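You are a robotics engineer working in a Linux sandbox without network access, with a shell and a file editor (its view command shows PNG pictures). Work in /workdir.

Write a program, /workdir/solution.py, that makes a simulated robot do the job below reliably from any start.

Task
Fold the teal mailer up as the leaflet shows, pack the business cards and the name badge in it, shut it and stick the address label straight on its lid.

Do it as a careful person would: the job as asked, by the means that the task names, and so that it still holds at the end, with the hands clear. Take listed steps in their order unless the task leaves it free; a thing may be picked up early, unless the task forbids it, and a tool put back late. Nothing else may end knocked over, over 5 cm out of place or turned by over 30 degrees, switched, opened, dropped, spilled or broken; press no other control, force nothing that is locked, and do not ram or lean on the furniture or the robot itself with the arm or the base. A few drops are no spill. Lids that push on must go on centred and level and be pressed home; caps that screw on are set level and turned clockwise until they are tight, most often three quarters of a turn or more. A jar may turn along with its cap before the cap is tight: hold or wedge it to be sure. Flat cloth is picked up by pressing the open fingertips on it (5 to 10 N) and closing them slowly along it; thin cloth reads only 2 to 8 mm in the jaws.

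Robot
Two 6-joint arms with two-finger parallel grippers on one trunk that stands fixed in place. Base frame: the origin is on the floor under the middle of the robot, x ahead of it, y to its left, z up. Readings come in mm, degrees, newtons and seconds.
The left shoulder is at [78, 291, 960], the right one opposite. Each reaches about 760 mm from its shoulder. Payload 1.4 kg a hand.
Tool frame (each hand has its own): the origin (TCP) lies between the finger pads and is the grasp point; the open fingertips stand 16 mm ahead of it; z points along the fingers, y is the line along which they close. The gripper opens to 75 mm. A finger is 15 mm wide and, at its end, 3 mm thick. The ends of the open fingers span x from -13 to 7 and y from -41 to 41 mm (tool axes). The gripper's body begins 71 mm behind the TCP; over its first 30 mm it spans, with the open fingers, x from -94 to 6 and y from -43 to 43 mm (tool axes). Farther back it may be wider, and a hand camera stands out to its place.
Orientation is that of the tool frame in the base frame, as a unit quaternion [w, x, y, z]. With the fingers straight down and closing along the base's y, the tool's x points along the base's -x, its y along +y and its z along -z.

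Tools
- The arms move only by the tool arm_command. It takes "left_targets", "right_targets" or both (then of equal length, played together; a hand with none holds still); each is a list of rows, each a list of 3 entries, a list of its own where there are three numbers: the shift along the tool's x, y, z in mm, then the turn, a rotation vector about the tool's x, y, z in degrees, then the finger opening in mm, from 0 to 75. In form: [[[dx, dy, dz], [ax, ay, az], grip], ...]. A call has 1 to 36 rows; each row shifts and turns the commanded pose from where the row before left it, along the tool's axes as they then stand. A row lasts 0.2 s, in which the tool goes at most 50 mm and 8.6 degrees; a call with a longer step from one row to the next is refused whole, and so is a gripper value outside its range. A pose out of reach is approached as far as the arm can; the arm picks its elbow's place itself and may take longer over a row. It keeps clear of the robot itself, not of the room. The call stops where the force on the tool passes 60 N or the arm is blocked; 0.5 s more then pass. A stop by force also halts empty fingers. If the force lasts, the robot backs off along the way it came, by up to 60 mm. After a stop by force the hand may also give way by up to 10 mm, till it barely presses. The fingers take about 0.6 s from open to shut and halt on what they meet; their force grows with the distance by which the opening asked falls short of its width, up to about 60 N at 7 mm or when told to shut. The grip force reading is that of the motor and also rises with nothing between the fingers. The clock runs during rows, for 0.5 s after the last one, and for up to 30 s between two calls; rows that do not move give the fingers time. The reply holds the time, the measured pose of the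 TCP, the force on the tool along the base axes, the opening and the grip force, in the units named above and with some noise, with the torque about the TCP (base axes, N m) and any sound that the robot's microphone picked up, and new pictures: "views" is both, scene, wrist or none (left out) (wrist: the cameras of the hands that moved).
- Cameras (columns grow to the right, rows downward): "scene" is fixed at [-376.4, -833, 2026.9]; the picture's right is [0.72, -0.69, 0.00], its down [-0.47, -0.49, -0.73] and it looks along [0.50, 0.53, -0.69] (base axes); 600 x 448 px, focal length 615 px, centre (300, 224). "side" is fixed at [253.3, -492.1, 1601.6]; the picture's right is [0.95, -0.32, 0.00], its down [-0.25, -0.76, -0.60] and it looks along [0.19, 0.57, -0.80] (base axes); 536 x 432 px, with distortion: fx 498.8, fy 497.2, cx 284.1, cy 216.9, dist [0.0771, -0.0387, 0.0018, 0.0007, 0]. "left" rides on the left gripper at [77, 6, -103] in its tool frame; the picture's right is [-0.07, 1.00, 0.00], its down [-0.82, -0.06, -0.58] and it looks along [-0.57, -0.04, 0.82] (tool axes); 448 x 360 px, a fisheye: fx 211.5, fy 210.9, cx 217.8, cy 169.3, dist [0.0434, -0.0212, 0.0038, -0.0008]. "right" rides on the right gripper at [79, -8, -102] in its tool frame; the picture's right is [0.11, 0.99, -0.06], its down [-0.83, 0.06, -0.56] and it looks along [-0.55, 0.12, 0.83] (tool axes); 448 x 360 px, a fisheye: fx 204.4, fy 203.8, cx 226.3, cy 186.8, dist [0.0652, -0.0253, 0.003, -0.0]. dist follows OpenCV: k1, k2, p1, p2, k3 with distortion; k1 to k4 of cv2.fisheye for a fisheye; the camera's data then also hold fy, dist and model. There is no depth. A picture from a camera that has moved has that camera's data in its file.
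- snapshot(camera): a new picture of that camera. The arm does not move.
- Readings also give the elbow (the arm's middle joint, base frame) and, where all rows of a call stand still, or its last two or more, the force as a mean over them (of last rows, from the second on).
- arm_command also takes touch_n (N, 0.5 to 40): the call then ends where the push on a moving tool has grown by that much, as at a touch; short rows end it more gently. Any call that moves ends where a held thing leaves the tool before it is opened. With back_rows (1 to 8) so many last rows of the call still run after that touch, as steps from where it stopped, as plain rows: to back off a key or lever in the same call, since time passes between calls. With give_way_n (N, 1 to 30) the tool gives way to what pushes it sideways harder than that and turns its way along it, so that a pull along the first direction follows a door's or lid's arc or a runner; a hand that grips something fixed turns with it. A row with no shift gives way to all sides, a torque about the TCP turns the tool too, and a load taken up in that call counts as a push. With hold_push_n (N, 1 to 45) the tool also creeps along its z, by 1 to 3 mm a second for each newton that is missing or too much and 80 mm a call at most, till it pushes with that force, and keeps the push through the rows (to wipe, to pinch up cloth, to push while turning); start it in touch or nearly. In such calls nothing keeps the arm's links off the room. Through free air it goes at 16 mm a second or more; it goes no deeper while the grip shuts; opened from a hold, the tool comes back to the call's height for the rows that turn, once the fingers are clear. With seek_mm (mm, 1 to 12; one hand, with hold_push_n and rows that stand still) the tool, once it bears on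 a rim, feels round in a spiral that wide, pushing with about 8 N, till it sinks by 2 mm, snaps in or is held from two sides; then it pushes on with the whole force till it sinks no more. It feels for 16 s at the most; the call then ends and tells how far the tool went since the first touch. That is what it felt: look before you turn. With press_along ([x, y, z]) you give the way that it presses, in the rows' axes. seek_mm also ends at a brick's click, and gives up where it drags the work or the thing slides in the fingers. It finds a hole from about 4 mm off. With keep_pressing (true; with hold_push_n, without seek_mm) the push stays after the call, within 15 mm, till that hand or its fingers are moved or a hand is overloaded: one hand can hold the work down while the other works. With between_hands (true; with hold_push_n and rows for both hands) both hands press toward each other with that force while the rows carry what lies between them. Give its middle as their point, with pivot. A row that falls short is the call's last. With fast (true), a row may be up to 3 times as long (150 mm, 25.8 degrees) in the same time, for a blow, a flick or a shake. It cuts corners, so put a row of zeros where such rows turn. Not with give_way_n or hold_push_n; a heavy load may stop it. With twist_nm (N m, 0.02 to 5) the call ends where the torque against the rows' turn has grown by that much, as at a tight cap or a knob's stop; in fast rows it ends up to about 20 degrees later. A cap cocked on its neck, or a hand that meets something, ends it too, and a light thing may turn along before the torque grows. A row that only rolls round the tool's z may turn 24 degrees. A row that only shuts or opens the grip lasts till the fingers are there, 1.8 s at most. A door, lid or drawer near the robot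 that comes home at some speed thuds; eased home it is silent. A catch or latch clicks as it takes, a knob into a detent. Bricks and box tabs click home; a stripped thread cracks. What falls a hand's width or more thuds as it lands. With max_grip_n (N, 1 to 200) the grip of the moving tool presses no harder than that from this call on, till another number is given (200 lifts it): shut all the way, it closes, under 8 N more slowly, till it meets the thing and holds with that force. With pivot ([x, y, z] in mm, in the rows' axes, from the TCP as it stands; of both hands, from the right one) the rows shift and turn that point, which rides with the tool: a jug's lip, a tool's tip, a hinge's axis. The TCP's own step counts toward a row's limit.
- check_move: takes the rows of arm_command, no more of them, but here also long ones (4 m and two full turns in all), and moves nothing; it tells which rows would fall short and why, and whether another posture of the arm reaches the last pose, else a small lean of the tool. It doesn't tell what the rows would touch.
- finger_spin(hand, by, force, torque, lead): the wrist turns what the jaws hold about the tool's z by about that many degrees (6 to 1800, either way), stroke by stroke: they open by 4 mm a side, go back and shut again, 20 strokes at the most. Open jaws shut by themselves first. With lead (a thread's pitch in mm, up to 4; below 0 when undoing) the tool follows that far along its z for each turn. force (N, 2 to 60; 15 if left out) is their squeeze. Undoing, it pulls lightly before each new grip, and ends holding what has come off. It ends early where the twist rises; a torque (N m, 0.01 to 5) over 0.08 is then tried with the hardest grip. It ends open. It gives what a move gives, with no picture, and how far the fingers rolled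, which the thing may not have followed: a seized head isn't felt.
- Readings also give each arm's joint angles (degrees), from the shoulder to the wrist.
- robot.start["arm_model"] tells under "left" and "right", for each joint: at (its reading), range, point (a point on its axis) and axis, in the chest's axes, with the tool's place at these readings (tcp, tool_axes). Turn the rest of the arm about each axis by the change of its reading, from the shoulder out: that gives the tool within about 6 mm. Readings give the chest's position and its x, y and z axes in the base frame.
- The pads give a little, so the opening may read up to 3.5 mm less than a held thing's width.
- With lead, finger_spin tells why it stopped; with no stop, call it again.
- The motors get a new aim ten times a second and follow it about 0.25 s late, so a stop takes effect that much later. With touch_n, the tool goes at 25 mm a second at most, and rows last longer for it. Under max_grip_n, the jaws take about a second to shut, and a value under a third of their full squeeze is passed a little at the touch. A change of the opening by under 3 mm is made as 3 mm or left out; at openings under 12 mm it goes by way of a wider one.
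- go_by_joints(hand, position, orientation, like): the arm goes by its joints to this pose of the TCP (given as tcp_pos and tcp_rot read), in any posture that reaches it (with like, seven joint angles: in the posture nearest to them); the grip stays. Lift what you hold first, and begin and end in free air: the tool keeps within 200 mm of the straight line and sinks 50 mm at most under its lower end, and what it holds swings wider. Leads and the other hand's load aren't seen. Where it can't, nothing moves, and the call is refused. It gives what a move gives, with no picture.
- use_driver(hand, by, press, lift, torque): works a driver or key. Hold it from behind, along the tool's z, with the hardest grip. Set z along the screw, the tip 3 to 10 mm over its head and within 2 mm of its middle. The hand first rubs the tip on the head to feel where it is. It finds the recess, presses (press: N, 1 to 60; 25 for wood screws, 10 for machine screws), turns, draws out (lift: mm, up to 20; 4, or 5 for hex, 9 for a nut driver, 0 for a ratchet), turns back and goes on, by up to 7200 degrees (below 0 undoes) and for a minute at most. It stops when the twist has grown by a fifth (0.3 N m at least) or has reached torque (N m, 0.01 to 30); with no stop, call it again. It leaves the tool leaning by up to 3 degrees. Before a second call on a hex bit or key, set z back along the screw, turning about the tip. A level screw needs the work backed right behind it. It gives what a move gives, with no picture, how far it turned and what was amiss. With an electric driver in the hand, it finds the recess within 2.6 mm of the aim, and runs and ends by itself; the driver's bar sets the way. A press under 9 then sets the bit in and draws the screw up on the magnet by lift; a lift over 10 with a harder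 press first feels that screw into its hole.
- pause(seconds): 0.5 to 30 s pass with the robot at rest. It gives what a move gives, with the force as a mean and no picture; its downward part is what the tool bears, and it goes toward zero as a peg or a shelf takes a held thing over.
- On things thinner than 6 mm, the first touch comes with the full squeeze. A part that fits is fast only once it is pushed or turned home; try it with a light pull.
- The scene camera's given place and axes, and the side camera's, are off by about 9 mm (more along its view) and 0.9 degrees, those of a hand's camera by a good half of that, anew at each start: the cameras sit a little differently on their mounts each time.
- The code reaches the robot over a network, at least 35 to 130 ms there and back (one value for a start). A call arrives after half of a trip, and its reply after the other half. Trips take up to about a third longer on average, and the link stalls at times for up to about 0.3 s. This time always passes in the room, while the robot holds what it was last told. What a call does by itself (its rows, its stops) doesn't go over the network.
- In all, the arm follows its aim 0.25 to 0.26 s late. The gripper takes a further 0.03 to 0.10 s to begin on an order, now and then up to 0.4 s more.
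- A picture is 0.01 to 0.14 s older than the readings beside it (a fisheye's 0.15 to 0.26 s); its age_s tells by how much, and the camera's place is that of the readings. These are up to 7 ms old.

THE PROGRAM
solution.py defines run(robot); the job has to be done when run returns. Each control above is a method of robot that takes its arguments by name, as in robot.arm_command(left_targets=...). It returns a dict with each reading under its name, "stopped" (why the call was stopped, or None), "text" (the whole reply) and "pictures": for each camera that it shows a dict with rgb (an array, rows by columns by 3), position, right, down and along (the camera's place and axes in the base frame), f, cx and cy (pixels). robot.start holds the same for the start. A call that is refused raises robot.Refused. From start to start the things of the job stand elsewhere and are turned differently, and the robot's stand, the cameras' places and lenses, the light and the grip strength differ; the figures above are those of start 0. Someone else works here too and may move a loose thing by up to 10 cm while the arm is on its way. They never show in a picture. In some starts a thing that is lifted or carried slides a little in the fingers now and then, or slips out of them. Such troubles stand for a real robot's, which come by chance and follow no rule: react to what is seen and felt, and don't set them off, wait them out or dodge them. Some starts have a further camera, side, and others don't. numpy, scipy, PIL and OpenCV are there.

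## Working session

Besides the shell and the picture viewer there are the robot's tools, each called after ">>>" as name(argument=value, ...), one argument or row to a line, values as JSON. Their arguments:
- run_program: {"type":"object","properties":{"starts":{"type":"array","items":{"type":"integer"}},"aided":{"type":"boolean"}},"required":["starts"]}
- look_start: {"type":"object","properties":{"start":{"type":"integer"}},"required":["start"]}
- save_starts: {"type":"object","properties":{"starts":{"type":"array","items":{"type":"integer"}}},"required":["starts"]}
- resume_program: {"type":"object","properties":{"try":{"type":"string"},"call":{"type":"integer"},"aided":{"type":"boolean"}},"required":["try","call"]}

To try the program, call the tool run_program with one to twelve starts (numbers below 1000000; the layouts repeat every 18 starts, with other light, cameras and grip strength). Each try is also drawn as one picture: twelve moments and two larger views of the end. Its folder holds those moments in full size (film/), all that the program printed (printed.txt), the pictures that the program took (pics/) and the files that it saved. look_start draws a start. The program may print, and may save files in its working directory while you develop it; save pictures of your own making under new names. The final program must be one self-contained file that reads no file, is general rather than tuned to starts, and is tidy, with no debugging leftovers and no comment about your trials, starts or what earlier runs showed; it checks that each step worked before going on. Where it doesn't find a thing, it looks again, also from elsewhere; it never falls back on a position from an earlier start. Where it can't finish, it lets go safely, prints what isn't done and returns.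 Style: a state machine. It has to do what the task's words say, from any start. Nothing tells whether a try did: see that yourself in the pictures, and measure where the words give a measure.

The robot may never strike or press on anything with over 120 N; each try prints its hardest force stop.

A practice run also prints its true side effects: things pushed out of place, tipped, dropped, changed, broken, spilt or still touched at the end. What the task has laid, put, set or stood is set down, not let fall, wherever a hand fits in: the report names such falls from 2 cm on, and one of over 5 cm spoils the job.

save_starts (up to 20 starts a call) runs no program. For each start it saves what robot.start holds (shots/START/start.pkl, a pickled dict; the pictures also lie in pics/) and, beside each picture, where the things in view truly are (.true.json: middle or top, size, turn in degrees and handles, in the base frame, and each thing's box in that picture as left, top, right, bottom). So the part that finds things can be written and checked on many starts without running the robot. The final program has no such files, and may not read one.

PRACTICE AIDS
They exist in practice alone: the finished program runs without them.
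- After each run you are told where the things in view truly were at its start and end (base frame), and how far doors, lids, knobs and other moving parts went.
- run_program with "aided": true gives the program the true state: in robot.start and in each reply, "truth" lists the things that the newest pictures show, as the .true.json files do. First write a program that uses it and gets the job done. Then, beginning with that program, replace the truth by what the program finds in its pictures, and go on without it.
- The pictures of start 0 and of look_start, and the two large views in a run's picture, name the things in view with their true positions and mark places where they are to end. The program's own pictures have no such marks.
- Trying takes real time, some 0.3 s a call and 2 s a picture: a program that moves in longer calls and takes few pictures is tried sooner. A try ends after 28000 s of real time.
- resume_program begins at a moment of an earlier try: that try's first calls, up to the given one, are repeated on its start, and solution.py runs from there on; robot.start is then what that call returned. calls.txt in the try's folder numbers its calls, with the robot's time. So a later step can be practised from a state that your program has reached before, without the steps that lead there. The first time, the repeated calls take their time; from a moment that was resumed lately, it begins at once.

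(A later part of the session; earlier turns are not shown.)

>>> run_program(
  starts=[180,181,182,183,185,187,190,192,194,195,196,197],
  aided=true,
)

```text
start 180: the program ran to its end; ended at 1794 s after 716 calls; force stops 0; side effects: none; picture: runs/128_start180/film.png
truly, at the start (base frame, mm): teal mailer middle [529.0, 61.0, 751.0], turned 86.0 degrees; business cards middle [401.0, -236.0, 759.0], turned -143.0 degrees; teal mailer inside top [525.0, 62.0, 752.0], turned 86.0 degrees; name badge middle [709.0, -113.0, 758.0], turned -91.0 degrees; address label middle [389.0, 375.0, 825.0], turned -94.0 degrees; teal mailer left lid wing middle [354.0, -42.0, 751.0], turned to 0.0 degrees (shut 90.0, open 0.0); teal mailer left back ear middle [439.0, -56.0, 751.0], turned to 0.0 degrees (shut 90.0, open 0.0); teal mailer right lid wing middle [368.0, 186.0, 751.0], turned to 0.0 degrees (shut 90.0, open 0.0); teal mailer tuck flap middle [283.0, 76.0, 751.0], turned to -0.0 degrees (shut 90.0, open 0.0); teal mailer lid middle [363.0, 72.0, 751.0], turned to -0.0 degrees (shut 90.0, open 0.0); teal mailer left wall top middle [519.0, -100.0, 751.0], turned to 0.0 degrees (shut 90.0, open 0.0); teal mailer right back ear middle [454.0, 189.0, 751.0], turned to 0.0 degrees (shut 90.0, open 0.0); teal mailer left inner wall middle [517.0, -130.0, 751.0], turned to 0.0 degrees (shut 90.0, open 0.0); teal mailer left outer wall middle [521.0, -68.0, 751.0], turned to -0.0 degrees (shut 90.0, open 0.0); teal mailer back wall middle [445.0, 67.0, 751.0], turned to -0.0 degrees (shut 90.0, open 0.0); label feeder middle [433.0, 372.0, 787.0], turned -94.0 degrees
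truly, at the end (base frame, mm): teal mailer middle [416.0, -47.0, 751.0], turned -97.0 degrees; business cards middle [418.0, -87.0, 761.0], turned 173.0 degrees; teal mailer inside top [420.0, -48.0, 752.0], turned -97.0 degrees; name badge middle [433.0, -15.0, 760.0], turned 175.0 degrees; address label middle [411.0, -62.0, 808.0], turned -95.0 degrees; label feeder middle [433.0, 372.0, 787.0], turned -94.0 degrees; name slat middle [422.0, -433.0, 767.0], turned -90.0 degrees; name slat middle [459.0, -432.0, 767.0], turned -90.0 degrees; name slat middle [497.0, -432.0, 767.0], turned -90.0 degrees; teal mailer right wall top middle [404.0, -145.0, 809.0], turned to 95.7 degrees (shut 90.0, open 0.0); slat holder middle [516.0, -432.0, 757.0], turned -90.0 degrees; teal mailer right front ear middle [374.0, -141.0, 778.0], turned to 89.5 degrees (shut 90.0, open 0.0); name slat middle [535.0, -432.0, 767.0], turned -90.0 degrees; teal mailer right outer wall middle [404.0, -147.0, 780.0], turned to 89.6 degrees (shut 90.0, open 0.0); teal mailer right inner wall middle [405.0, -142.0, 780.0], turned to 83.6 degrees (shut 90.0, open 0.0); teal mailer right lid wing middle [406.0, -134.0, 786.0], turned to 103.0 degrees (shut 90.0, open 0.0)
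truly, parts that move: teal mailer left lid wing turns from 90 (shut) to 0 (open) degrees: 0 at the start, -0.4 to 171.7 on the way, 102.1 at the end; teal mailer left back ear turns from 90 (shut) to 0 (open) degrees: 0 at the start, -16.4 to 149.2 on the way, 89.5 at the end; teal mailer right lid wing turns from 90 (shut) to 0 (open) degrees: 0 at the start, -0.9 to 172 on the way, 103 at the end; teal mailer tuck flap turns from 90 (shut) to 0 (open) degrees: -0 at the start, -2.9 to 113.9 on the way, 88 at the end; teal mailer lid turns from 90 (shut) to 0 (open) degrees: -0 at the start, -5.8 to 91.5 on the way, 91.5 at the end; teal mailer left wall top turns from 90 (shut) to 0 (open) degrees: 0 at the start, -0.1 to 102.9 on the way, 95.7 at the end; teal mailer right back ear turns from 90 (shut) to 0 (open) degrees: 0 at the start, -16.4 to 161.1 on the way, 89.5 at the end; teal mailer left inner wall turns from 90 (shut) to 0 (open) degrees: 0 at the start, 0 to 103.1 on the way, 83.5 at the end

start 181: the program did not end by itself; ended at 225 s after 144 calls; force stops 0; side effects: none; picture: runs/128_start181/film.png
truly, at the start (base frame, mm): teal mailer middle [407.0, -38.0, 754.0], turned -111.0 degrees; business cards middle [647.0, -264.0, 762.0], turned 76.0 degrees; teal mailer inside top [411.0, -40.0, 755.0], turned -111.0 degrees; name badge middle [434.0, -304.0, 761.0], turned 25.0 degrees; address label middle [601.0, 254.0, 828.0], turned -121.0 degrees; name slat middle [347.0, -552.0, 770.0], turned -97.0 degrees; name slat middle [384.0, -556.0, 770.0], turned -97.0 degrees; name slat middle [422.0, -561.0, 770.0], turned -97.0 degrees; teal mailer front wall middle [329.0, -8.0, 754.0], turned to 0.0 degrees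 (shut 90.0, open 0.0); teal mailer left front ear middle [374.0, 106.0, 754.0], turned to -0.0 degrees (shut 90.0, open 0.0); slat holder middle [441.0, -563.0, 760.0], turned -97.0 degrees; name slat middle [460.0, -566.0, 770.0], turned -97.0 degrees; teal mailer left outer wall middle [454.0, 83.0, 754.0], turned to 0.0 degrees (shut 90.0, open 0.0); teal mailer right front ear middle [286.0, -123.0, 754.0], turned to -0.0 degrees (shut 90.0, open 0.0); teal mailer left wall top middle [465.0, 112.0, 754.0], turned to 0.0 degrees (shut 90.0, open 0.0); name slat middle [498.0, -570.0, 770.0], turned -97.0 degrees
truly, at the end (base frame, mm): teal mailer middle [407.0, -38.0, 754.0], turned -111.0 degrees; business cards middle [647.0, -264.0, 762.0], turned 76.0 degrees; teal mailer inside top [411.0, -40.0, 755.0], turned -111.0 degrees; name badge middle [434.0, -304.0, 761.0], turned 25.0 degrees; address label middle [601.0, 254.0, 828.0], turned -121.0 degrees; name slat middle [347.0, -552.0, 770.0], turned -97.0 degrees; teal mailer right inner wall middle [338.0, -217.0, 754.0], turned to 0.0 degrees (shut 90.0, open 0.0); name slat middle [384.0, -556.0, 770.0], turned -97.0 degrees; teal mailer right wall top middle [349.0, -189.0, 754.0], turned to 0.0 degrees (shut 90.0, open 0.0); name slat middle [422.0, -561.0, 770.0], turned -97.0 degrees; teal mailer right outer wall middle [360.0, -159.0, 754.0], turned to 0.0 degrees (shut 90.0, open 0.0); slat holder middle [441.0, -563.0, 760.0], turned -97.0 degrees; name slat middle [460.0, -566.0, 770.0], turned -97.0 degrees; teal mailer right back ear middle [440.0, -182.0, 754.0], turned to 0.0 degrees (shut 90.0, open 0.0); teal mailer right front ear middle [286.0, -123.0, 754.0], turned to -0.0 degrees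 (shut 90.0, open 0.0); name slat middle [498.0, -570.0, 770.0], turned -97.0 degrees
truly, parts that move: teal mailer front wall turns from 90 (shut) to 0 (open) degrees: 0 at the start, 0 to 0 on the way, 0 at the end; teal mailer left front ear turns from 90 (shut) to 0 (open) degrees: -0 at the start, -0 to -0 on the way, -0 at the end; teal mailer left outer wall turns from 90 (shut) to 0 (open) degrees: 0 at the start, 0 to 0 on the way, 0 at the end; teal mailer right front ear turns from 90 (shut) to 0 (open) degrees: -0 at the start, -0 to -0 on the way, -0 at the end; teal mailer left wall top turns from 90 (shut) to 0 (open) degrees: 0 at the start, 0 to 0 on the way, 0 at the end; teal mailer right inner wall turns from 90 (shut) to 0 (open) degrees: 0 at the start, 0 to 0 on the way, 0 at the end; teal mailer right wall top turns from 90 (shut) to 0 (open) degrees: 0 at the start, 0 to 0 on the way, 0 at the end; teal mailer left inner wall turns from 90 (shut) to 0 (open) degrees: 0 at the start, 0 to 0 on the way, 0 at the end

start 182: the program ran to its end; ended at 1857 s after 726 calls; force stops 0; side effects: none; picture: runs/128_start182/film.png
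truly, at the start (base frame, mm): teal mailer middle [524.0, 171.0, 745.0], turned 109.0 degrees; business cards middle [495.0, -233.0, 752.0], turned -18.0 degrees; teal mailer inside top [521.0, 170.0, 746.0], turned 109.0 degrees; name badge middle [444.0, -78.0, 752.0], turned 55.0 degrees; address label middle [407.0, 435.0, 819.0], turned -75.0 degrees; name slat middle [430.0, -392.0, 761.0], turned -83.0 degrees; name slat middle [468.0, -387.0, 761.0], turned -83.0 degrees; teal mailer right lid wing middle [328.0, 223.0, 745.0], turned to 0.0 degrees (shut 90.0, open 0.0); teal mailer right back ear middle [406.0, 260.0, 745.0], turned to 0.0 degrees (shut 90.0, open 0.0); name slat middle [505.0, -383.0, 761.0], turned -83.0 degrees; teal mailer lid middle [367.0, 116.0, 745.0], turned to -0.0 degrees (shut 90.0, open 0.0); teal mailer tuck flap middle [292.0, 90.0, 745.0], turned to -0.0 degrees (shut 90.0, open 0.0); teal mailer back wall middle [445.0, 144.0, 745.0], turned to -0.0 degrees (shut 90.0, open 0.0); slat holder middle [524.0, -380.0, 751.0], turned -83.0 degrees; name slat middle [543.0, -378.0, 761.0], turned -83.0 degrees; teal mailer right outer wall middle [481.0, 294.0, 745.0], turned to -0.0 degrees (shut 90.0, open 0.0)
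truly, at the end (base frame, mm): teal mailer middle [476.0, -78.0, 745.0], turned -95.0 degrees; business cards middle [474.0, -113.0, 754.0], turned -6.0 degrees; teal mailer inside top [480.0, -79.0, 746.0], turned -95.0 degrees; name badge middle [497.0, -41.0, 754.0], turned -5.0 degrees; address label middle [471.0, -97.0, 802.0], turned -95.0 degrees; name slat middle [430.0, -392.0, 761.0], turned -83.0 degrees; label feeder middle [450.0, 446.0, 781.0], turned -75.0 degrees; name slat middle [468.0, -387.0, 761.0], turned -83.0 degrees; name slat middle [505.0, -383.0, 761.0], turned -83.0 degrees; teal mailer right wall top middle [467.0, -177.0, 802.0], turned to 95.1 degrees (shut 90.0, open 0.0); teal mailer right front ear middle [436.0, -174.0, 772.0], turned to 89.5 degrees (shut 90.0, open 0.0); slat holder middle [524.0, -380.0, 751.0], turned -83.0 degrees; name slat middle [543.0, -378.0, 761.0], turned -83.0 degrees; teal mailer right outer wall middle [467.0, -179.0, 774.0], turned to 89.6 degrees (shut 90.0, open 0.0); teal mailer right inner wall middle [467.0, -174.0, 774.0], turned to 84.2 degrees (shut 90.0, open 0.0); teal mailer right lid wing middle [468.0, -165.0, 779.0], turned to 103.0 degrees (shut 90.0, open 0.0)
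truly, parts that move: teal mailer right lid wing turns from 90 (shut) to 0 (open) degrees: 0 at the start, -1.4 to 172 on the way, 103 at the end; teal mailer right back ear turns from 90 (shut) to 0 (open) degrees: 0 at the start, -28 to 151.8 on the way, 89.5 at the end; teal mailer lid turns from 90 (shut) to 0 (open) degrees: -0 at the start, -15.7 to 91.5 on the way, 91.5 at the end; teal mailer tuck flap turns from 90 (shut) to 0 (open) degrees: -0 at the start, -0 to 114 on the way, 88.1 at the end; teal mailer back wall turns from 90 (shut) to 0 (open) degrees: -0 at the start, -0.1 to 152.7 on the way, 90.7 at the end; teal mailer right outer wall turns from 90 (shut) to 0 (open) degrees: -0 at the start, -0 to 90.6 on the way, 89.6 at the end; teal mailer right wall top turns from 90 (shut) to 0 (open) degrees: 0 at the start, 0 to 97 on the way, 95.1 at the end; teal mailer right inner wall turns from 90 (shut) to 0 (open) degrees: 0 at the start, 0 to 103.6 on the way, 84.2 at the end

start 183: the program did not end by itself; ended at 880 s after 335 calls; force stops 0; side effects: none; picture: runs/128_start183/film.png
truly, at the start (base frame, mm): teal mailer middle [485.0, 89.0, 753.0], turned -2.0 degrees; business cards middle [444.0, -182.0, 761.0], turned 105.0 degrees; teal mailer inside top [485.0, 93.0, 754.0], turned -2.0 degrees; name badge middle [704.0, -81.0, 760.0], turned 123.0 degrees; address label middle [441.0, 427.0, 828.0], turned -68.0 degrees; teal mailer left back ear middle [365.0, 176.0, 753.0], turned to 0.0 degrees (shut 90.0, open 0.0); teal mailer left lid wing middle [377.0, 261.0, 753.0], turned to 0.0 degrees (shut 90.0, open 0.0); teal mailer left wall top middle [324.0, 95.0, 753.0], turned to 0.0 degrees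 (shut 90.0, open 0.0); teal mailer left outer wall middle [355.0, 94.0, 753.0], turned to -0.0 degrees (shut 90.0, open 0.0); teal mailer left inner wall middle [293.0, 96.0, 753.0], turned to 0.0 degrees (shut 90.0, open 0.0); name slat middle [458.0, -429.0, 770.0], turned -78.0 degrees; teal mailer back wall middle [488.0, 173.0, 753.0], turned to -0.0 degrees (shut 90.0, open 0.0); teal mailer lid middle [491.0, 256.0, 753.0], turned to -0.0 degrees (shut 90.0, open 0.0); name slat middle [497.0, -421.0, 770.0], turned -78.0 degrees; teal mailer left front ear middle [360.0, 11.0, 753.0], turned to -0.0 degrees (shut 90.0, open 0.0); teal mailer tuck flap middle [493.0, 336.0, 753.0], turned to -0.0 degrees (shut 90.0, open 0.0)
truly, at the end (base frame, mm): teal mailer middle [421.0, 11.0, 753.0], turned -90.0 degrees; business cards middle [489.0, -622.0, 761.0], turned 144.0 degrees; teal mailer inside top [425.0, 11.0, 754.0], turned -90.0 degrees; name badge middle [704.0, -81.0, 760.0], turned 123.0 degrees; address label middle [441.0, 427.0, 828.0], turned -68.0 degrees; teal mailer tuck flap middle [482.0, 12.0, 945.0], turned to 1.3 degrees (shut 90.0, open 0.0); teal mailer left front ear middle [389.0, 107.0, 782.0], turned to 95.9 degrees (shut 90.0, open 0.0); teal mailer left lid wing middle [479.0, 126.0, 867.0], turned to 0.3 degrees (shut 90.0, open 0.0); teal mailer left wall top middle [420.0, 173.0, 754.0], turned to 0.8 degrees (shut 90.0, open 0.0); teal mailer left inner wall middle [420.0, 204.0, 755.0], turned to 0.9 degrees (shut 90.0, open 0.0); teal mailer left outer wall middle [420.0, 141.0, 754.0], turned to 0.2 degrees (shut 90.0, open 0.0); teal mailer lid middle [480.0, 12.0, 865.0], turned to -0.0 degrees (shut 90.0, open 0.0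); teal mailer left back ear middle [452.0, 108.0, 782.0], turned to 94.1 degrees (shut 90.0, open 0.0); teal mailer right lid wing middle [480.0, -103.0, 867.0], turned to 0.3 degrees (shut 90.0, open 0.0); teal mailer front wall middle [365.0, 11.0, 782.0], turned to 88.1 degrees (shut 90.0, open 0.0); teal mailer right wall top middle [421.0, -87.0, 812.0], turned to 89.3 degrees (shut 90.0, open 0.0)
truly, parts that move: teal mailer left back ear turns from 90 (shut) to 0 (open) degrees: 0 at the start, -26.4 to 158 on the way, 94.1 at the end; teal mailer left lid wing turns from 90 (shut) to 0 (open) degrees: 0 at the start, -1.3 to 3.4 on the way, 0.3 at the end; teal mailer left wall top turns from 90 (shut) to 0 (open) degrees: 0 at the start, -0.2 to 1.3 on the way, 0.8 at the end; teal mailer left outer wall turns from 90 (shut) to 0 (open) degrees: -0 at the start, -0 to 3.4 on the way, 0.2 at the end; teal mailer left inner wall turns from 90 (shut) to 0 (open) degrees: 0 at the start, 0 to 1.1 on the way, 0.9 at the end; teal mailer back wall turns from 90 (shut) to 0 (open) degrees: -0 at the start, -0.1 to 151.2 on the way, 88 at the end; teal mailer lid turns from 90 (shut) to 0 (open) degrees: -0 at the start, -0 to 12.5 on the way, -0 at the end; teal mailer left front ear turns from 90 (shut) to 0 (open) degrees: -0 at the start, -23.1 to 160.9 on the way, 95.9 at the end

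start 185: the program ran to its end; ended at 1474 s after 572 calls; force stops 0; side effects: none; picture: runs/128_start185/film.png
truly, at the start (base frame, mm): teal mailer middle [428.0, 38.0, 754.0], turned -95.0 degrees; business cards middle [471.0, -292.0, 762.0], turned 172.0 degrees; teal mailer inside top [432.0, 38.0, 755.0], turned -95.0 degrees; name badge middle [328.0, -326.0, 761.0], turned 157.0 degrees; address label middle [622.0, 307.0, 828.0], turned -91.0 degrees; teal mailer left front ear middle [358.0, 168.0, 754.0], turned to -0.0 degrees (shut 90.0, open 0.0); teal mailer right front ear middle [334.0, -76.0, 754.0], turned to -0.0 degrees (shut 90.0, open 0.0); teal mailer front wall middle [345.0, 46.0, 754.0], turned to 0.0 degrees (shut 90.0, open 0.0); teal mailer right inner wall middle [410.0, -153.0, 754.0], turned to 0.0 degrees (shut 90.0, open 0.0); teal mailer right wall top middle [413.0, -122.0, 754.0], turned to 0.0 degrees (shut 90.0, open 0.0); teal mailer right outer wall middle [416.0, -91.0, 754.0], turned to 0.0 degrees (shut 90.0, open 0.0); teal mailer left outer wall middle [440.0, 168.0, 754.0], turned to 0.0 degrees (shut 90.0, open 0.0); teal mailer left wall top middle [443.0, 199.0, 754.0], turned to 0.0 degrees (shut 90.0, open 0.0); teal mailer left inner wall middle [446.0, 229.0, 754.0], turned to 0.0 degrees (shut 90.0, open 0.0); teal mailer right back ear middle [498.0, -92.0, 754.0], turned to 0.0 degrees (shut 90.0, open 0.0); teal mailer left back ear middle [522.0, 152.0, 754.0], turned to 0.0 degrees (shut 90.0, open 0.0)
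truly, at the end (base frame, mm): teal mailer middle [484.0, -48.0, 754.0], turned -90.0 degrees; business cards middle [493.0, -81.0, 764.0], turned -180.0 degrees; teal mailer inside top [488.0, -48.0, 755.0], turned -90.0 degrees; name badge middle [504.0, -8.0, 763.0], turned 180.0 degrees; address label middle [483.0, -66.0, 811.0], turned -90.0 degrees; name slat middle [329.0, -491.0, 770.0], turned -100.0 degrees; name slat middle [366.0, -498.0, 770.0], turned -100.0 degrees; name slat middle [403.0, -504.0, 770.0], turned -100.0 degrees; name slat middle [440.0, -510.0, 770.0], turned -100.0 degrees; slat holder middle [421.0, -507.0, 760.0], turned -100.0 degrees; name slat middle [476.0, -517.0, 770.0], turned -100.0 degrees; name slat middle [513.0, -523.0, 770.0], turned -100.0 degrees; teal mailer right wall top middle [483.0, -147.0, 812.0], turned to 95.6 degrees (shut 90.0, open 0.0); teal mailer right front ear middle [452.0, -147.0, 782.0], turned to 89.5 degrees (shut 90.0, open 0.0); teal mailer right outer wall middle [483.0, -149.0, 783.0], turned to 89.6 degrees (shut 90.0, open 0.0); teal mailer right inner wall middle [483.0, -144.0, 783.0], turned to 83.7 degrees (shut 90.0, open 0.0)
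truly, parts that move: teal mailer left front ear turns from 90 (shut) to 0 (open) degrees: -0 at the start, -21.7 to 158.5 on the way, 89.5 at the end; teal mailer right front ear turns from 90 (shut) to 0 (open) degrees: -0 at the start, -21.7 to 147.9 on the way, 89.5 at the end; teal mailer front wall turns from 90 (shut) to 0 (open) degrees: 0 at the start, 0 to 146.9 on the way, 89.3 at the end; teal mailer right inner wall turns from 90 (shut) to 0 (open) degrees: 0 at the start, 0 to 107.5 on the way, 83.7 at the end; teal mailer right wall top turns from 90 (shut) to 0 (open) degrees: 0 at the start, 0 to 103 on the way, 95.6 at the end; teal mailer right outer wall turns from 90 (shut) to 0 (open) degrees: 0 at the start, 0 to 90.5 on the way, 89.6 at the end; teal mailer left outer wall turns from 90 (shut) to 0 (open) degrees: 0 at the start, 0 to 90.5 on the way, 89.6 at the end; teal mailer left wall top turns from 90 (shut) to 0 (open) degrees: 0 at the start, -0.2 to 102.8 on the way, 96.3 at the end

start 187: the program ran to its end; ended at 1737 s after 647 calls; force stops 0; side effects: none; picture: runs/128_start187/film.png
truly, at the start (base frame, mm): teal mailer middle [468.0, 7.0, 760.0], turned -81.0 degrees; business cards middle [363.0, -247.0, 768.0], turned -74.0 degrees; teal mailer inside top [472.0, 7.0, 761.0], turned -81.0 degrees; name badge middle [630.0, -266.0, 768.0], turned -122.0 degrees; address label middle [525.0, 267.0, 835.0], turned -57.0 degrees; teal mailer left front ear middle [368.0, 116.0, 760.0], turned to -0.0 degrees (shut 90.0, open 0.0); teal mailer front wall middle [385.0, -6.0, 760.0], turned to 0.0 degrees (shut 90.0, open 0.0); teal mailer right front ear middle [405.0, -127.0, 760.0],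 turned to -0.0 degrees (shut 90.0, open 0.0); teal mailer left outer wall middle [448.0, 135.0, 760.0], turned to 0.0 degrees (shut 90.0, open 0.0); teal mailer left wall top middle [444.0, 166.0, 760.0], turned to 0.0 degrees (shut 90.0, open 0.0); teal mailer left inner wall middle [439.0, 197.0, 760.0], turned to 0.0 degrees (shut 90.0, open 0.0); teal mailer right outer wall middle [487.0, -122.0, 760.0], turned to 0.0 degrees (shut 90.0, open 0.0); teal mailer right wall top middle [492.0, -153.0, 760.0], turned to 0.0 degrees (shut 90.0, open 0.0); teal mailer right inner wall middle [497.0, -183.0, 760.0], turned to 0.0 degrees (shut 90.0, open 0.0); teal mailer left back ear middle [531.0, 140.0, 760.0], turned to 0.0 degrees (shut 90.0, open 0.0); teal mailer back wall middle [551.0, 19.0, 760.0], turned to -0.0 degrees (shut 90.0, open 0.0)
truly, at the end (base frame, mm): teal mailer middle [472.0, -43.0, 760.0], turned -90.0 degrees; business cards middle [478.0, -78.0, 770.0], turned 180.0 degrees; teal mailer inside top [476.0, -43.0, 761.0], turned -90.0 degrees; name badge middle [482.0, -4.0, 770.0], turned 180.0 degrees; address label middle [468.0, -59.0, 817.0], turned -92.0 degrees; name slat middle [428.0, -494.0, 776.0], turned -87.0 degrees; name slat middle [465.0, -492.0, 776.0], turned -87.0 degrees; name slat middle [502.0, -489.0, 776.0], turned -87.0 degrees; teal mailer right wall top middle [472.0, -142.0, 818.0], turned to 95.6 degrees (shut 90.0, open 0.0); slat holder middle [520.0, -488.0, 766.0], turned -87.0 degrees; name slat middle [539.0, -487.0, 776.0], turned -87.0 degrees; label feeder middle [562.0, 291.0, 797.0], turned -57.0 degrees; teal mailer right outer wall middle [472.0, -144.0, 789.0], turned to 89.6 degrees (shut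 90.0, open 0.0); teal mailer right inner wall middle [472.0, -139.0, 789.0], turned to 83.7 degrees (shut 90.0, open 0.0); teal mailer right lid wing middle [471.0, -131.0, 795.0], turned to 102.8 degrees (shut 90.0, open 0.0); name slat middle [576.0, -485.0, 776.0], turned -87.0 degrees
truly, parts that move: teal mailer left front ear turns from 90 (shut) to 0 (open) degrees: -0 at the start, -19.7 to 153.5 on the way, 89.5 at the end; teal mailer front wall turns from 90 (shut) to 0 (open) degrees: 0 at the start, 0 to 146.2 on the way, 89.4 at the end; teal mailer right front ear turns from 90 (shut) to 0 (open) degrees: -0 at the start, -19.7 to 168.2 on the way, 89.6 at the end; teal mailer left outer wall turns from 90 (shut) to 0 (open) degrees: 0 at the start, 0 to 90.5 on the way, 89.6 at the end; teal mailer left wall top turns from 90 (shut) to 0 (open) degrees: 0 at the start, -0.2 to 103.2 on the way, 96.4 at the end; teal mailer left inner wall turns from 90 (shut) to 0 (open) degrees: 0 at the start, 0 to 106.8 on the way, 83.3 at the end; teal mailer right outer wall turns from 90 (shut) to 0 (open) degrees: 0 at the start, 0 to 90.5 on the way, 89.6 at the end; teal mailer right wall top turns from 90 (shut) to 0 (open) degrees: 0 at the start, 0 to 102.6 on the way, 95.6 at the end

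start 190: the program ran to its end; ended at 1596 s after 591 calls; force stops 0; side effects: none; picture: runs/128_start190/film.png
truly, at the start (base frame, mm): teal mailer middle [409.0, 124.0, 760.0], turned -37.0 degrees; business cards middle [565.0, -170.0, 769.0], turned 87.0 degrees; teal mailer inside top [411.0, 127.0, 761.0], turned -37.0 degrees; name badge middle [459.0, -226.0, 767.0], turned -128.0 degrees; address label middle [327.0, 411.0, 835.0], turned -78.0 degrees; teal mailer left outer wall middle [305.0, 201.0, 760.0], turned to 0.0 degrees (shut 90.0, open 0.0); teal mailer left front ear middle [262.0, 130.0, 760.0], turned to -0.0 degrees (shut 90.0, open 0.0); teal mailer left wall top middle [279.0, 220.0, 760.0], turned to 0.0 degrees (shut 90.0, open 0.0); teal mailer left inner wall middle [255.0, 238.0, 760.0], turned to 0.0 degrees (shut 90.0, open 0.0); teal mailer left back ear middle [360.0, 263.0, 760.0], turned to 0.0 degrees (shut 90.0, open 0.0); teal mailer front wall middle [359.0, 56.0, 760.0], turned to 0.0 degrees (shut 90.0, open 0.0); teal mailer back wall middle [459.0, 191.0, 760.0], turned to -0.0 degrees (shut 90.0, open 0.0); teal mailer left lid wing middle [418.0, 327.0, 760.0], turned to 0.0 degrees (shut 90.0, open 0.0); teal mailer right front ear middle [458.0, -16.0, 760.0], turned to -0.0 degrees (shut 90.0, open 0.0); teal mailer lid middle [508.0, 258.0, 760.0], turned to -0.0 degrees (shut 90.0, open 0.0); label feeder middle [370.0, 421.0, 797.0], turned -78.0 degrees
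truly, at the end (base frame, mm): teal mailer middle [413.0, -50.0, 760.0], turned -95.0 degrees; business cards middle [417.0, -85.0, 771.0], turned -6.0 degrees; teal mailer inside top [417.0, -50.0, 761.0], turned -95.0 degrees; name badge middle [434.0, -12.0, 769.0], turned 174.0 degrees; address label middle [408.0, -69.0, 817.0], turned -94.0 degrees; label feeder middle [370.0, 421.0, 797.0], turned -78.0 degrees; name slat middle [398.0, -453.0, 776.0], turned -86.0 degrees; name slat middle [435.0, -450.0, 776.0], turned -86.0 degrees; name slat middle [471.0, -448.0, 776.0], turned -86.0 degrees; slat holder middle [489.0, -447.0, 766.0], turned -86.0 degrees; teal mailer right wall top middle [404.0, -148.0, 818.0], turned to 95.2 degrees (shut 90.0, open 0.0); name slat middle [508.0, -446.0, 776.0], turned -86.0 degrees; teal mailer right front ear middle [373.0, -145.0, 788.0], turned to 89.5 degrees (shut 90.0, open 0.0); teal mailer right outer wall middle [403.0, -151.0, 790.0], turned to 89.6 degrees (shut 90.0, open 0.0); teal mailer right inner wall middle [404.0, -145.0, 789.0], turned to 84.1 degrees (shut 90.0, open 0.0); teal mailer right lid wing middle [404.0, -137.0, 795.0], turned to 102.7 degrees (shut 90.0, open 0.0)
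truly, parts that move: teal mailer left outer wall turns from 90 (shut) to 0 (open) degrees: 0 at the start, 0 to 90.6 on the way, 89.6 at the end; teal mailer left front ear turns from 90 (shut) to 0 (open) degrees: -0 at the start, -22.8 to 153.8 on the way, 89.5 at the end; teal mailer left wall top turns from 90 (shut) to 0 (open) degrees: 0 at the start, 0 to 103.3 on the way, 96.3 at the end; teal mailer left inner wall turns from 90 (shut) to 0 (open) degrees: 0 at the start, 0 to 103.4 on the way, 83.3 at the end; teal mailer left back ear turns from 90 (shut) to 0 (open) degrees: 0 at the start, -24.5 to 165.1 on the way, 89.5 at the end; teal mailer front wall turns from 90 (shut) to 0 (open) degrees: 0 at the start, 0 to 147.2 on the way, 89.6 at the end; teal mailer back wall turns from 90 (shut) to 0 (open) degrees: -0 at the start, -0 to 150.6 on the way, 90.7 at the end; teal mailer left lid wing turns from 90 (shut) to 0 (open) degrees: 0 at the start, -7.3 to 172 on the way, 102.9 at the end

start 192: the program ran to its end; ended at 1605 s after 618 calls; force stops 0; side effects: none; picture: runs/128_start192/film.png
truly, at the start (base frame, mm): teal mailer middle [423.0, -19.0, 758.0], turned -85.0 degrees; business cards middle [554.0, -256.0, 767.0], turned -146.0 degrees; teal mailer inside top [427.0, -19.0, 759.0], turned -85.0 degrees; name badge middle [410.0, -282.0, 765.0], turned 55.0 degrees; address label middle [616.0, 239.0, 833.0], turned -124.0 degrees; teal mailer left front ear middle [331.0, 96.0, 758.0], turned to -0.0 degrees (shut 90.0, open 0.0); teal mailer left outer wall middle [412.0, 110.0, 758.0], turned to 0.0 degrees (shut 90.0, open 0.0); teal mailer left wall top middle [409.0, 142.0, 758.0], turned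 to 0.0 degrees (shut 90.0, open 0.0); teal mailer left inner wall middle [407.0, 172.0, 758.0], turned to 0.0 degrees (shut 90.0, open 0.0); teal mailer front wall middle [340.0, -26.0, 758.0], turned to 0.0 degrees (shut 90.0, open 0.0); teal mailer right front ear middle [352.0, -148.0, 758.0], turned to -0.0 degrees (shut 90.0, open 0.0); teal mailer left back ear middle [495.0, 110.0, 758.0], turned to 0.0 degrees (shut 90.0, open 0.0); teal mailer right wall top middle [437.0, -180.0, 758.0], turned to 0.0 degrees (shut 90.0, open 0.0); teal mailer right outer wall middle [434.0, -149.0, 758.0], turned to 0.0 degrees (shut 90.0, open 0.0); teal mailer right inner wall middle [440.0, -211.0, 758.0], turned to 0.0 degrees (shut 90.0, open 0.0); teal mailer back wall middle [507.0, -12.0, 758.0], turned to -0.0 degrees (shut 90.0, open 0.0)
truly, at the end (base frame, mm): teal mailer middle [460.0, 2.0, 758.0], turned -89.0 degrees; business cards middle [462.0, -29.0, 769.0], turned -179.0 degrees; teal mailer inside top [464.0, 2.0, 759.0], turned -89.0 degrees; name badge middle [477.0, 45.0, 767.0], turned 1.0 degrees; address label middle [458.0, -17.0, 815.0], turned -88.0 degrees; name slat middle [331.0, -508.0, 774.0], turned -96.0 degrees; name slat middle [369.0, -512.0, 774.0], turned -96.0 degrees; name slat middle [407.0, -516.0, 774.0], turned -96.0 degrees; slat holder middle [426.0, -519.0, 764.0], turned -96.0 degrees; name slat middle [444.0, -521.0, 774.0], turned -96.0 degrees; name slat middle [482.0, -525.0, 774.0], turned -96.0 degrees; name slat middle [520.0, -529.0, 774.0], turned -96.0 degrees; teal mailer left wall top middle [459.0, 101.0, 816.0], turned to 95.6 degrees (shut 90.0, open 0.0); teal mailer right wall top middle [461.0,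 -96.0, 816.0], turned to 95.7 degrees (shut 90.0, open 0.0); teal mailer left front ear middle [428.0, 101.0, 786.0], turned to 89.5 degrees (shut 90.0, open 0.0); teal mailer right front ear middle [430.0, -97.0, 786.0], turned to 89.5 degrees (shut 90.0, open 0.0)
truly, parts that move: teal mailer left front ear turns from 90 (shut) to 0 (open) degrees: -0 at the start, -18.3 to 151 on the way, 89.5 at the end; teal mailer left outer wall turns from 90 (shut) to 0 (open) degrees: 0 at the start, -0.1 to 90.5 on the way, 89.6 at the end; teal mailer left wall top turns from 90 (shut) to 0 (open) degrees: 0 at the start, -0.2 to 103 on the way, 95.6 at the end; teal mailer left inner wall turns from 90 (shut) to 0 (open) degrees: 0 at the start, 0 to 104 on the way, 83.7 at the end; teal mailer front wall turns from 90 (shut) to 0 (open) degrees: 0 at the start, 0 to 145.7 on the way, 89.4 at the end; teal mailer right front ear turns from 90 (shut) to 0 (open) degrees: -0 at the start, -7.1 to 148.4 on the way, 89.5 at the end; teal mailer left back ear turns from 90 (shut) to 0 (open) degrees: 0 at the start, -26.6 to 153.8 on the way, 89.5 at the end; teal mailer right wall top turns from 90 (shut) to 0 (open) degrees: 0 at the start, 0 to 103 on the way, 95.7 at the end

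start 194: the program ran to its end; ended at 1610 s after 590 calls; force stops 0; side effects: none; picture: runs/128_start194/film.png
truly, at the start (base frame, mm): teal mailer middle [430.0, 113.0, 756.0], turned -64.0 degrees; business cards middle [660.0, -127.0, 764.0], turned -126.0 degrees; teal mailer inside top [433.0, 115.0, 757.0], turned -64.0 degrees; name badge middle [467.0, -203.0, 764.0], turned 119.0 degrees; address label middle [569.0, 459.0, 831.0], turned -102.0 degrees; teal mailer left outer wall middle [373.0, 230.0, 756.0], turned to 0.0 degrees (shut 90.0, open 0.0); teal mailer left front ear middle [302.0, 188.0, 756.0], turned to -0.0 degrees (shut 90.0, open 0.0); teal mailer left wall top middle [359.0, 258.0, 756.0], turned to 0.0 degrees (shut 90.0, open 0.0); teal mailer left inner wall middle [346.0, 286.0, 756.0], turned to 0.0 degrees (shut 90.0, open 0.0); teal mailer front wall middle [354.0, 77.0, 756.0], turned to 0.0 degrees (shut 90.0, open 0.0); teal mailer left back ear middle [450.0, 259.0, 756.0], turned to 0.0 degrees (shut 90.0, open 0.0); teal mailer back wall middle [505.0, 150.0, 756.0], turned to -0.0 degrees (shut 90.0, open 0.0); teal mailer left lid wing middle [532.0, 289.0, 756.0], turned to 0.0 degrees (shut 90.0, open 0.0); teal mailer lid middle [580.0, 186.0, 756.0], turned to -0.0 degrees (shut 90.0, open 0.0); teal mailer right front ear middle [409.0, -33.0, 756.0], turned to -0.0 degrees (shut 90.0, open 0.0); teal mailer right outer wall middle [486.0, -4.0, 756.0], turned to 0.0 degrees (shut 90.0, open 0.0)
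truly, at the end (base frame, mm): teal mailer middle [455.0, 51.0, 756.0], turned -84.0 degrees; business cards middle [468.0, 17.0, 766.0], turned -174.0 degrees; name badge middle [462.0, 90.0, 766.0], turned 8.0 degrees; address label middle [452.0, 33.0, 813.0], turned -83.0 degrees; name slat middle [533.0, -349.0, 774.0], turned -76.0 degrees; teal mailer left wall top middle [444.0, 150.0, 814.0], turned to 94.5 degrees (shut 90.0, open 0.0); teal mailer left front ear middle [413.0, 146.0, 784.0], turned to 89.5 degrees (shut 90.0, open 0.0); teal mailer left outer wall middle [444.0, 152.0, 786.0], turned to 89.6 degrees (shut 90.0, open 0.0); teal mailer left inner wall middle [445.0, 147.0, 786.0], turned to 84.8 degrees (shut 90.0, open 0.0); teal mailer left lid wing middle [445.0, 139.0, 791.0], turned to 102.9 degrees (shut 90.0, open 0.0); name slat middle [572.0, -339.0, 774.0], turned -76.0 degrees; teal mailer left back ear middle [475.0, 153.0, 783.0], turned to 89.5 degrees (shut 90.0, open 0.0); label feeder middle [613.0, 450.0, 793.0], turned -102.0 degrees; name slat middle [612.0, -329.0, 774.0], turned -76.0 degrees; teal mailer lid middle [455.0, 51.0, 812.0], turned to 91.2 degrees (shut 90.0, open 0.0); slat holder middle [631.0, -324.0, 763.0], turned -76.0 degrees
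truly, parts that move: teal mailer left outer wall turns from 90 (shut) to 0 (open) degrees: 0 at the start, 0 to 90.4 on the way, 89.6 at the end; teal mailer left front ear turns from 90 (shut) to 0 (open) degrees: -0 at the start, -11.9 to 149.2 on the way, 89.5 at the end; teal mailer left wall top turns from 90 (shut) to 0 (open) degrees: 0 at the start, -0.2 to 103 on the way, 94.5 at the end; teal mailer left inner wall turns from 90 (shut) to 0 (open) degrees: 0 at the start, 0 to 105.7 on the way, 84.8 at the end; teal mailer front wall turns from 90 (shut) to 0 (open) degrees: 0 at the start, 0 to 143.6 on the way, 89.3 at the end; teal mailer left back ear turns from 90 (shut) to 0 (open) degrees: 0 at the start, -23.5 to 149.3 on the way, 89.5 at the end; teal mailer back wall turns from 90 (shut) to 0 (open) degrees: -0 at the start, -0 to 150.2 on the way, 91 at the end; teal mailer left lid wing turns from 90 (shut) to 0 (open) degrees: 0 at the start, 0 to 172 on the way, 102.9 at the end

start 195: the program did not end by itself; ended at 229 s after 144 calls; force stops 0; side effects: none; picture: runs/128_start195/film.png
truly, at the start (base frame, mm): teal mailer middle [376.0, -91.0, 743.0], turned -120.0 degrees; business cards middle [537.0, -317.0, 752.0], turned 100.0 degrees; teal mailer inside top [379.0, -93.0, 744.0], turned -120.0 degrees; name badge middle [382.0, -400.0, 750.0], turned 74.0 degrees; address label middle [638.0, 219.0, 818.0], turned -99.0 degrees; name slat middle [276.0, -596.0, 758.0], turned -100.0 degrees; name slat middle [312.0, -602.0, 758.0], turned -100.0 degrees; name slat middle [347.0, -609.0, 758.0], turned -100.0 degrees; teal mailer front wall middle [304.0, -49.0, 743.0], turned to -0.0 degrees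 (shut 90.0, open 0.0); slat holder middle [365.0, -612.0, 749.0], turned -100.0 degrees; name slat middle [383.0, -615.0, 758.0], turned -100.0 degrees; teal mailer left front ear middle [367.0, 56.0, 743.0], turned to -0.0 degrees (shut 90.0, open 0.0); name slat middle [418.0, -622.0, 758.0], turned -100.0 degrees; teal mailer right front ear middle [243.0, -156.0, 743.0], turned to 0.0 degrees (shut 90.0, open 0.0); teal mailer left outer wall middle [441.0, 21.0, 743.0], turned to -0.0 degrees (shut 90.0, open 0.0); name slat middle [453.0, -628.0, 758.0], turned -100.0 degrees
truly, at the end (base frame, mm): teal mailer middle [376.0, -91.0, 743.0], turned -120.0 degrees; business cards middle [537.0, -317.0, 752.0], turned 100.0 degrees; teal mailer inside top [379.0, -93.0, 744.0], turned -120.0 degrees; name badge middle [382.0, -400.0, 750.0], turned 74.0 degrees; address label middle [638.0, 219.0, 818.0], turned -99.0 degrees; teal mailer right inner wall middle [279.0, -257.0, 743.0], turned to -0.0 degrees (shut 90.0, open 0.0); teal mailer right wall top middle [295.0, -231.0, 743.0], turned to -0.0 degrees (shut 90.0, open 0.0); teal mailer right back ear middle [385.0, -239.0, 743.0], turned to 0.0 degrees (shut 90.0, open 0.0); teal mailer right outer wall middle [310.0, -204.0, 743.0], turned to 0.0 degrees (shut 90.0, open 0.0); teal mailer right lid wing middle [464.0, -275.0, 743.0], turned to 0.0 degrees (shut 90.0, open 0.0); name slat middle [276.0, -596.0, 758.0], turned -100.0 degrees; name slat middle [312.0, -602.0, 758.0], turned -100.0 degrees; name slat middle [347.0, -609.0, 758.0], turned -100.0 degrees; teal mailer right front ear middle [243.0, -156.0, 743.0], turned to 0.0 degrees (shut 90.0, open 0.0); name slat middle [383.0, -615.0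, 758.0], turned -100.0 degrees; slat holder middle [365.0, -612.0, 749.0], turned -100.0 degrees
truly, parts that move: teal mailer front wall turns from 90 (shut) to 0 (open) degrees: -0 at the start, -0 to -0 on the way, -0 at the end; teal mailer left front ear turns from 90 (shut) to 0 (open) degrees: -0 at the start, -0 to -0 on the way, -0 at the end; teal mailer right front ear turns from 90 (shut) to 0 (open) degrees: 0 at the start, 0 to 0 on the way, 0 at the end; teal mailer left outer wall turns from 90 (shut) to 0 (open) degrees: -0 at the start, -0 to -0 on the way, -0 at the end; teal mailer left wall top turns from 90 (shut) to 0 (open) degrees: -0 at the start, -0 to -0 on the way, -0 at the end; teal mailer left inner wall turns from 90 (shut) to 0 (open) degrees: -0 at the start, -0 to -0 on the way, -0 at the end; teal mailer right outer wall turns from 90 (shut) to 0 (open) degrees: 0 at the start, 0 to 0 on the way, 0 at the end; teal mailer right inner wall turns from 90 (shut) to 0 (open) degrees: -0 at the start, -0 to -0 on the way, -0 at the end

start 196: the program ran to its end; ended at 1610 s after 615 calls; force stops 0; side effects: none; picture: runs/128_start196/film.png
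truly, at the start (base frame, mm): teal mailer middle [382.0, -102.0, 749.0], turned -94.0 degrees; business cards middle [408.0, -388.0, 757.0], turned -72.0 degrees; teal mailer inside top [386.0, -102.0, 750.0], turned -94.0 degrees; name badge middle [514.0, -302.0, 756.0], turned -98.0 degrees; address label middle [452.0, 235.0, 823.0], turned -63.0 degrees; teal mailer left front ear middle [309.0, 27.0, 749.0], turned to -0.0 degrees (shut 90.0, open 0.0); teal mailer front wall middle [299.0, -95.0, 749.0], turned to 0.0 degrees (shut 90.0, open 0.0); teal mailer left outer wall middle [392.0, 28.0, 749.0], turned to 0.0 degrees (shut 90.0, open 0.0); teal mailer left wall top middle [394.0, 59.0, 749.0], turned to 0.0 degrees (shut 90.0, open 0.0); teal mailer left inner wall middle [397.0, 90.0, 749.0], turned to 0.0 degrees (shut 90.0, open 0.0); teal mailer right inner wall middle [368.0, -293.0, 749.0], turned to 0.0 degrees (shut 90.0, open 0.0); teal mailer right wall top middle [370.0, -262.0, 749.0], turned to 0.0 degrees (shut 90.0, open 0.0); teal mailer right front ear middle [291.0, -218.0, 749.0], turned to -0.0 degrees (shut 90.0, open 0.0); teal mailer right outer wall middle [373.0, -231.0, 749.0], turned to 0.0 degrees (shut 90.0, open 0.0); teal mailer left back ear middle [474.0, 14.0, 749.0], turned to 0.0 degrees (shut 90.0, open 0.0); teal mailer right back ear middle [456.0, -230.0, 749.0], turned to 0.0 degrees (shut 90.0, open 0.0)
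truly, at the end (base frame, mm): teal mailer middle [476.0, -66.0, 749.0], turned -97.0 degrees; business cards middle [478.0, -100.0, 759.0], turned -7.0 degrees; teal mailer inside top [480.0, -66.0, 750.0], turned -97.0 degrees; name badge middle [498.0, -30.0, 758.0], turned 173.0 degrees; address label middle [472.0, -85.0, 806.0], turned -95.0 degrees; label feeder middle [491.0, 256.0, 785.0], turned -63.0 degrees; name slat middle [307.0, -588.0, 766.0], turned -95.0 degrees; name slat middle [347.0, -591.0, 766.0], turned -95.0 degrees; name slat middle [387.0, -595.0, 766.0], turned -95.0 degrees; teal mailer right wall top middle [463.0, -164.0, 807.0], turned to 95.6 degrees (shut 90.0, open 0.0); name slat middle [427.0, -598.0, 766.0], turned -95.0 degrees; slat holder middle [407.0, -597.0, 755.0], turned -95.0 degrees; teal mailer right front ear middle [433.0, -160.0, 777.0], turned to 89.5 degrees (shut 90.0, open 0.0); teal mailer right outer wall middle [463.0, -166.0, 778.0], turned to 89.6 degrees (shut 90.0, open 0.0); teal mailer right inner wall middle [464.0, -161.0, 778.0], turned to 83.7 degrees (shut 90.0, open 0.0); teal mailer right lid wing middle [464.0, -153.0, 784.0], turned to 102.9 degrees (shut 90.0, open 0.0)
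truly, parts that move: teal mailer left front ear turns from 90 (shut) to 0 (open) degrees: -0 at the start, -21.5 to 148.4 on the way, 89.5 at the end; teal mailer front wall turns from 90 (shut) to 0 (open) degrees: 0 at the start, 0 to 146.8 on the way, 89.3 at the end; teal mailer left outer wall turns from 90 (shut) to 0 (open) degrees: 0 at the start, 0 to 90.5 on the way, 89.6 at the end; teal mailer left wall top turns from 90 (shut) to 0 (open) degrees: 0 at the start, -0.2 to 103 on the way, 95.7 at the end; teal mailer left inner wall turns from 90 (shut) to 0 (open) degrees: 0 at the start, 0 to 102.1 on the way, 83.6 at the end; teal mailer right inner wall turns from 90 (shut) to 0 (open) degrees: 0 at the start, 0 to 108.1 on the way, 83.7 at the end; teal mailer right wall top turns from 90 (shut) to 0 (open) degrees: 0 at the start, -0.2 to 103.1 on the way, 95.6 at the end; teal mailer right front ear turns from 90 (shut) to 0 (open) degrees: -0 at the start, -21.5 to 152.7 on the way, 89.5 at the end

start 197: the program ran to its end; ended at 1780 s after 688 calls; force stops 0; side effects: none; picture: runs/128_start197/film.png
truly, at the start (base frame, mm): teal mailer middle [468.0, -238.0, 748.0], turned -114.0 degrees; business cards middle [374.0, -532.0, 756.0], turned 155.0 degrees; teal mailer inside top [471.0, -239.0, 749.0], turned -114.0 degrees; name badge middle [618.0, -515.0, 755.0], turned 102.0 degrees; address label middle [693.0, 32.0, 822.0], turned -90.0 degrees; teal mailer right front ear middle [342.0, -316.0, 748.0], turned to -0.0 degrees (shut 90.0, open 0.0); teal mailer left front ear middle [443.0, -92.0, 748.0], turned to -0.0 degrees (shut 90.0, open 0.0); teal mailer right outer wall middle [415.0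, -356.0, 748.0], turned to 0.0 degrees (shut 90.0, open 0.0); teal mailer front wall middle [391.0, -203.0, 748.0], turned to 0.0 degrees (shut 90.0, open 0.0); teal mailer right wall top middle [402.0, -385.0, 748.0], turned to 0.0 degrees (shut 90.0, open 0.0); teal mailer right inner wall middle [389.0, -413.0, 748.0], turned to 0.0 degrees (shut 90.0, open 0.0); teal mailer left outer wall middle [521.0, -119.0, 748.0], turned to 0.0 degrees (shut 90.0, open 0.0); teal mailer right back ear middle [493.0, -383.0, 748.0], turned to 0.0 degrees (shut 90.0, open 0.0); teal mailer left wall top middle [534.0, -90.0, 748.0], turned to 0.0 degrees (shut 90.0, open 0.0); teal mailer left inner wall middle [546.0, -62.0, 748.0], turned to 0.0 degrees (shut 90.0, open 0.0); teal mailer back wall middle [545.0, -272.0, 748.0], turned to -0.0 degrees (shut 90.0, open 0.0)
truly, at the end (base frame, mm): teal mailer middle [490.0, -144.0, 748.0], turned -67.0 degrees; business cards middle [501.0, -178.0, 758.0], turned -159.0 degrees; teal mailer inside top [493.0, -142.0, 749.0], turned -67.0 degrees; name badge middle [488.0, -108.0, 757.0], turned -159.0 degrees; address label middle [494.0, -160.0, 805.0], turned -68.0 degrees; teal mailer right wall top middle [528.0, -235.0, 805.0], turned to 95.0 degrees (shut 90.0, open 0.0); teal mailer front wall middle [439.0, -165.0, 776.0], turned to 89.2 degrees (shut 90.0, open 0.0); teal mailer tuck flap middle [441.0, -164.0, 775.0], turned to 88.5 degrees (shut 90.0, open 0.0); teal mailer right lid wing middle [523.0, -225.0, 782.0], turned to 102.8 degrees (shut 90.0, open 0.0); teal mailer right outer wall middle [529.0, -237.0, 777.0], turned to 89.6 degrees (shut 90.0, open 0.0); teal mailer right inner wall middle [527.0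, -232.0, 777.0], turned to 85.0 degrees (shut 90.0, open 0.0); teal mailer lid middle [490.0, -144.0, 804.0], turned to 91.0 degrees (shut 90.0, open 0.0); teal mailer right back ear middle [556.0, -223.0, 775.0], turned to 89.5 degrees (shut 90.0, open 0.0); name slat middle [343.0, -701.0, 764.0], turned -105.0 degrees; teal mailer left front ear middle [422.0, -65.0, 775.0], turned to 89.5 degrees (shut 90.0, open 0.0); teal mailer left wall top middle [451.0, -53.0, 805.0], turned to 95.4 degrees (shut 90.0, open 0.0)
truly, parts that move: teal mailer right front ear turns from 90 (shut) to 0 (open) degrees: -0 at the start, -14.2 to 151.2 on the way, 89.5 at the end; teal mailer left front ear turns from 90 (shut) to 0 (open) degrees: -0 at the start, -14.2 to 158.2 on the way, 89.5 at the end; teal mailer right outer wall turns from 90 (shut) to 0 (open) degrees: 0 at the start, 0 to 90.5 on the way, 89.6 at the end; teal mailer front wall turns from 90 (shut) to 0 (open) degrees: 0 at the start, 0 to 144.8 on the way, 89.2 at the end; teal mailer right wall top turns from 90 (shut) to 0 (open) degrees: 0 at the start, 0 to 102.5 on the way, 95 at the end; teal mailer right inner wall turns from 90 (shut) to 0 (open) degrees: 0 at the start, -0.1 to 105.9 on the way, 85 at the end; teal mailer left outer wall turns from 90 (shut) to 0 (open) degrees: 0 at the start, 0 to 90.5 on the way, 89.6 at the end; teal mailer right back ear turns from 90 (shut) to 0 (open) degrees: 0 at the start, -27.6 to 159.7 on the way, 89.5 at the end
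```

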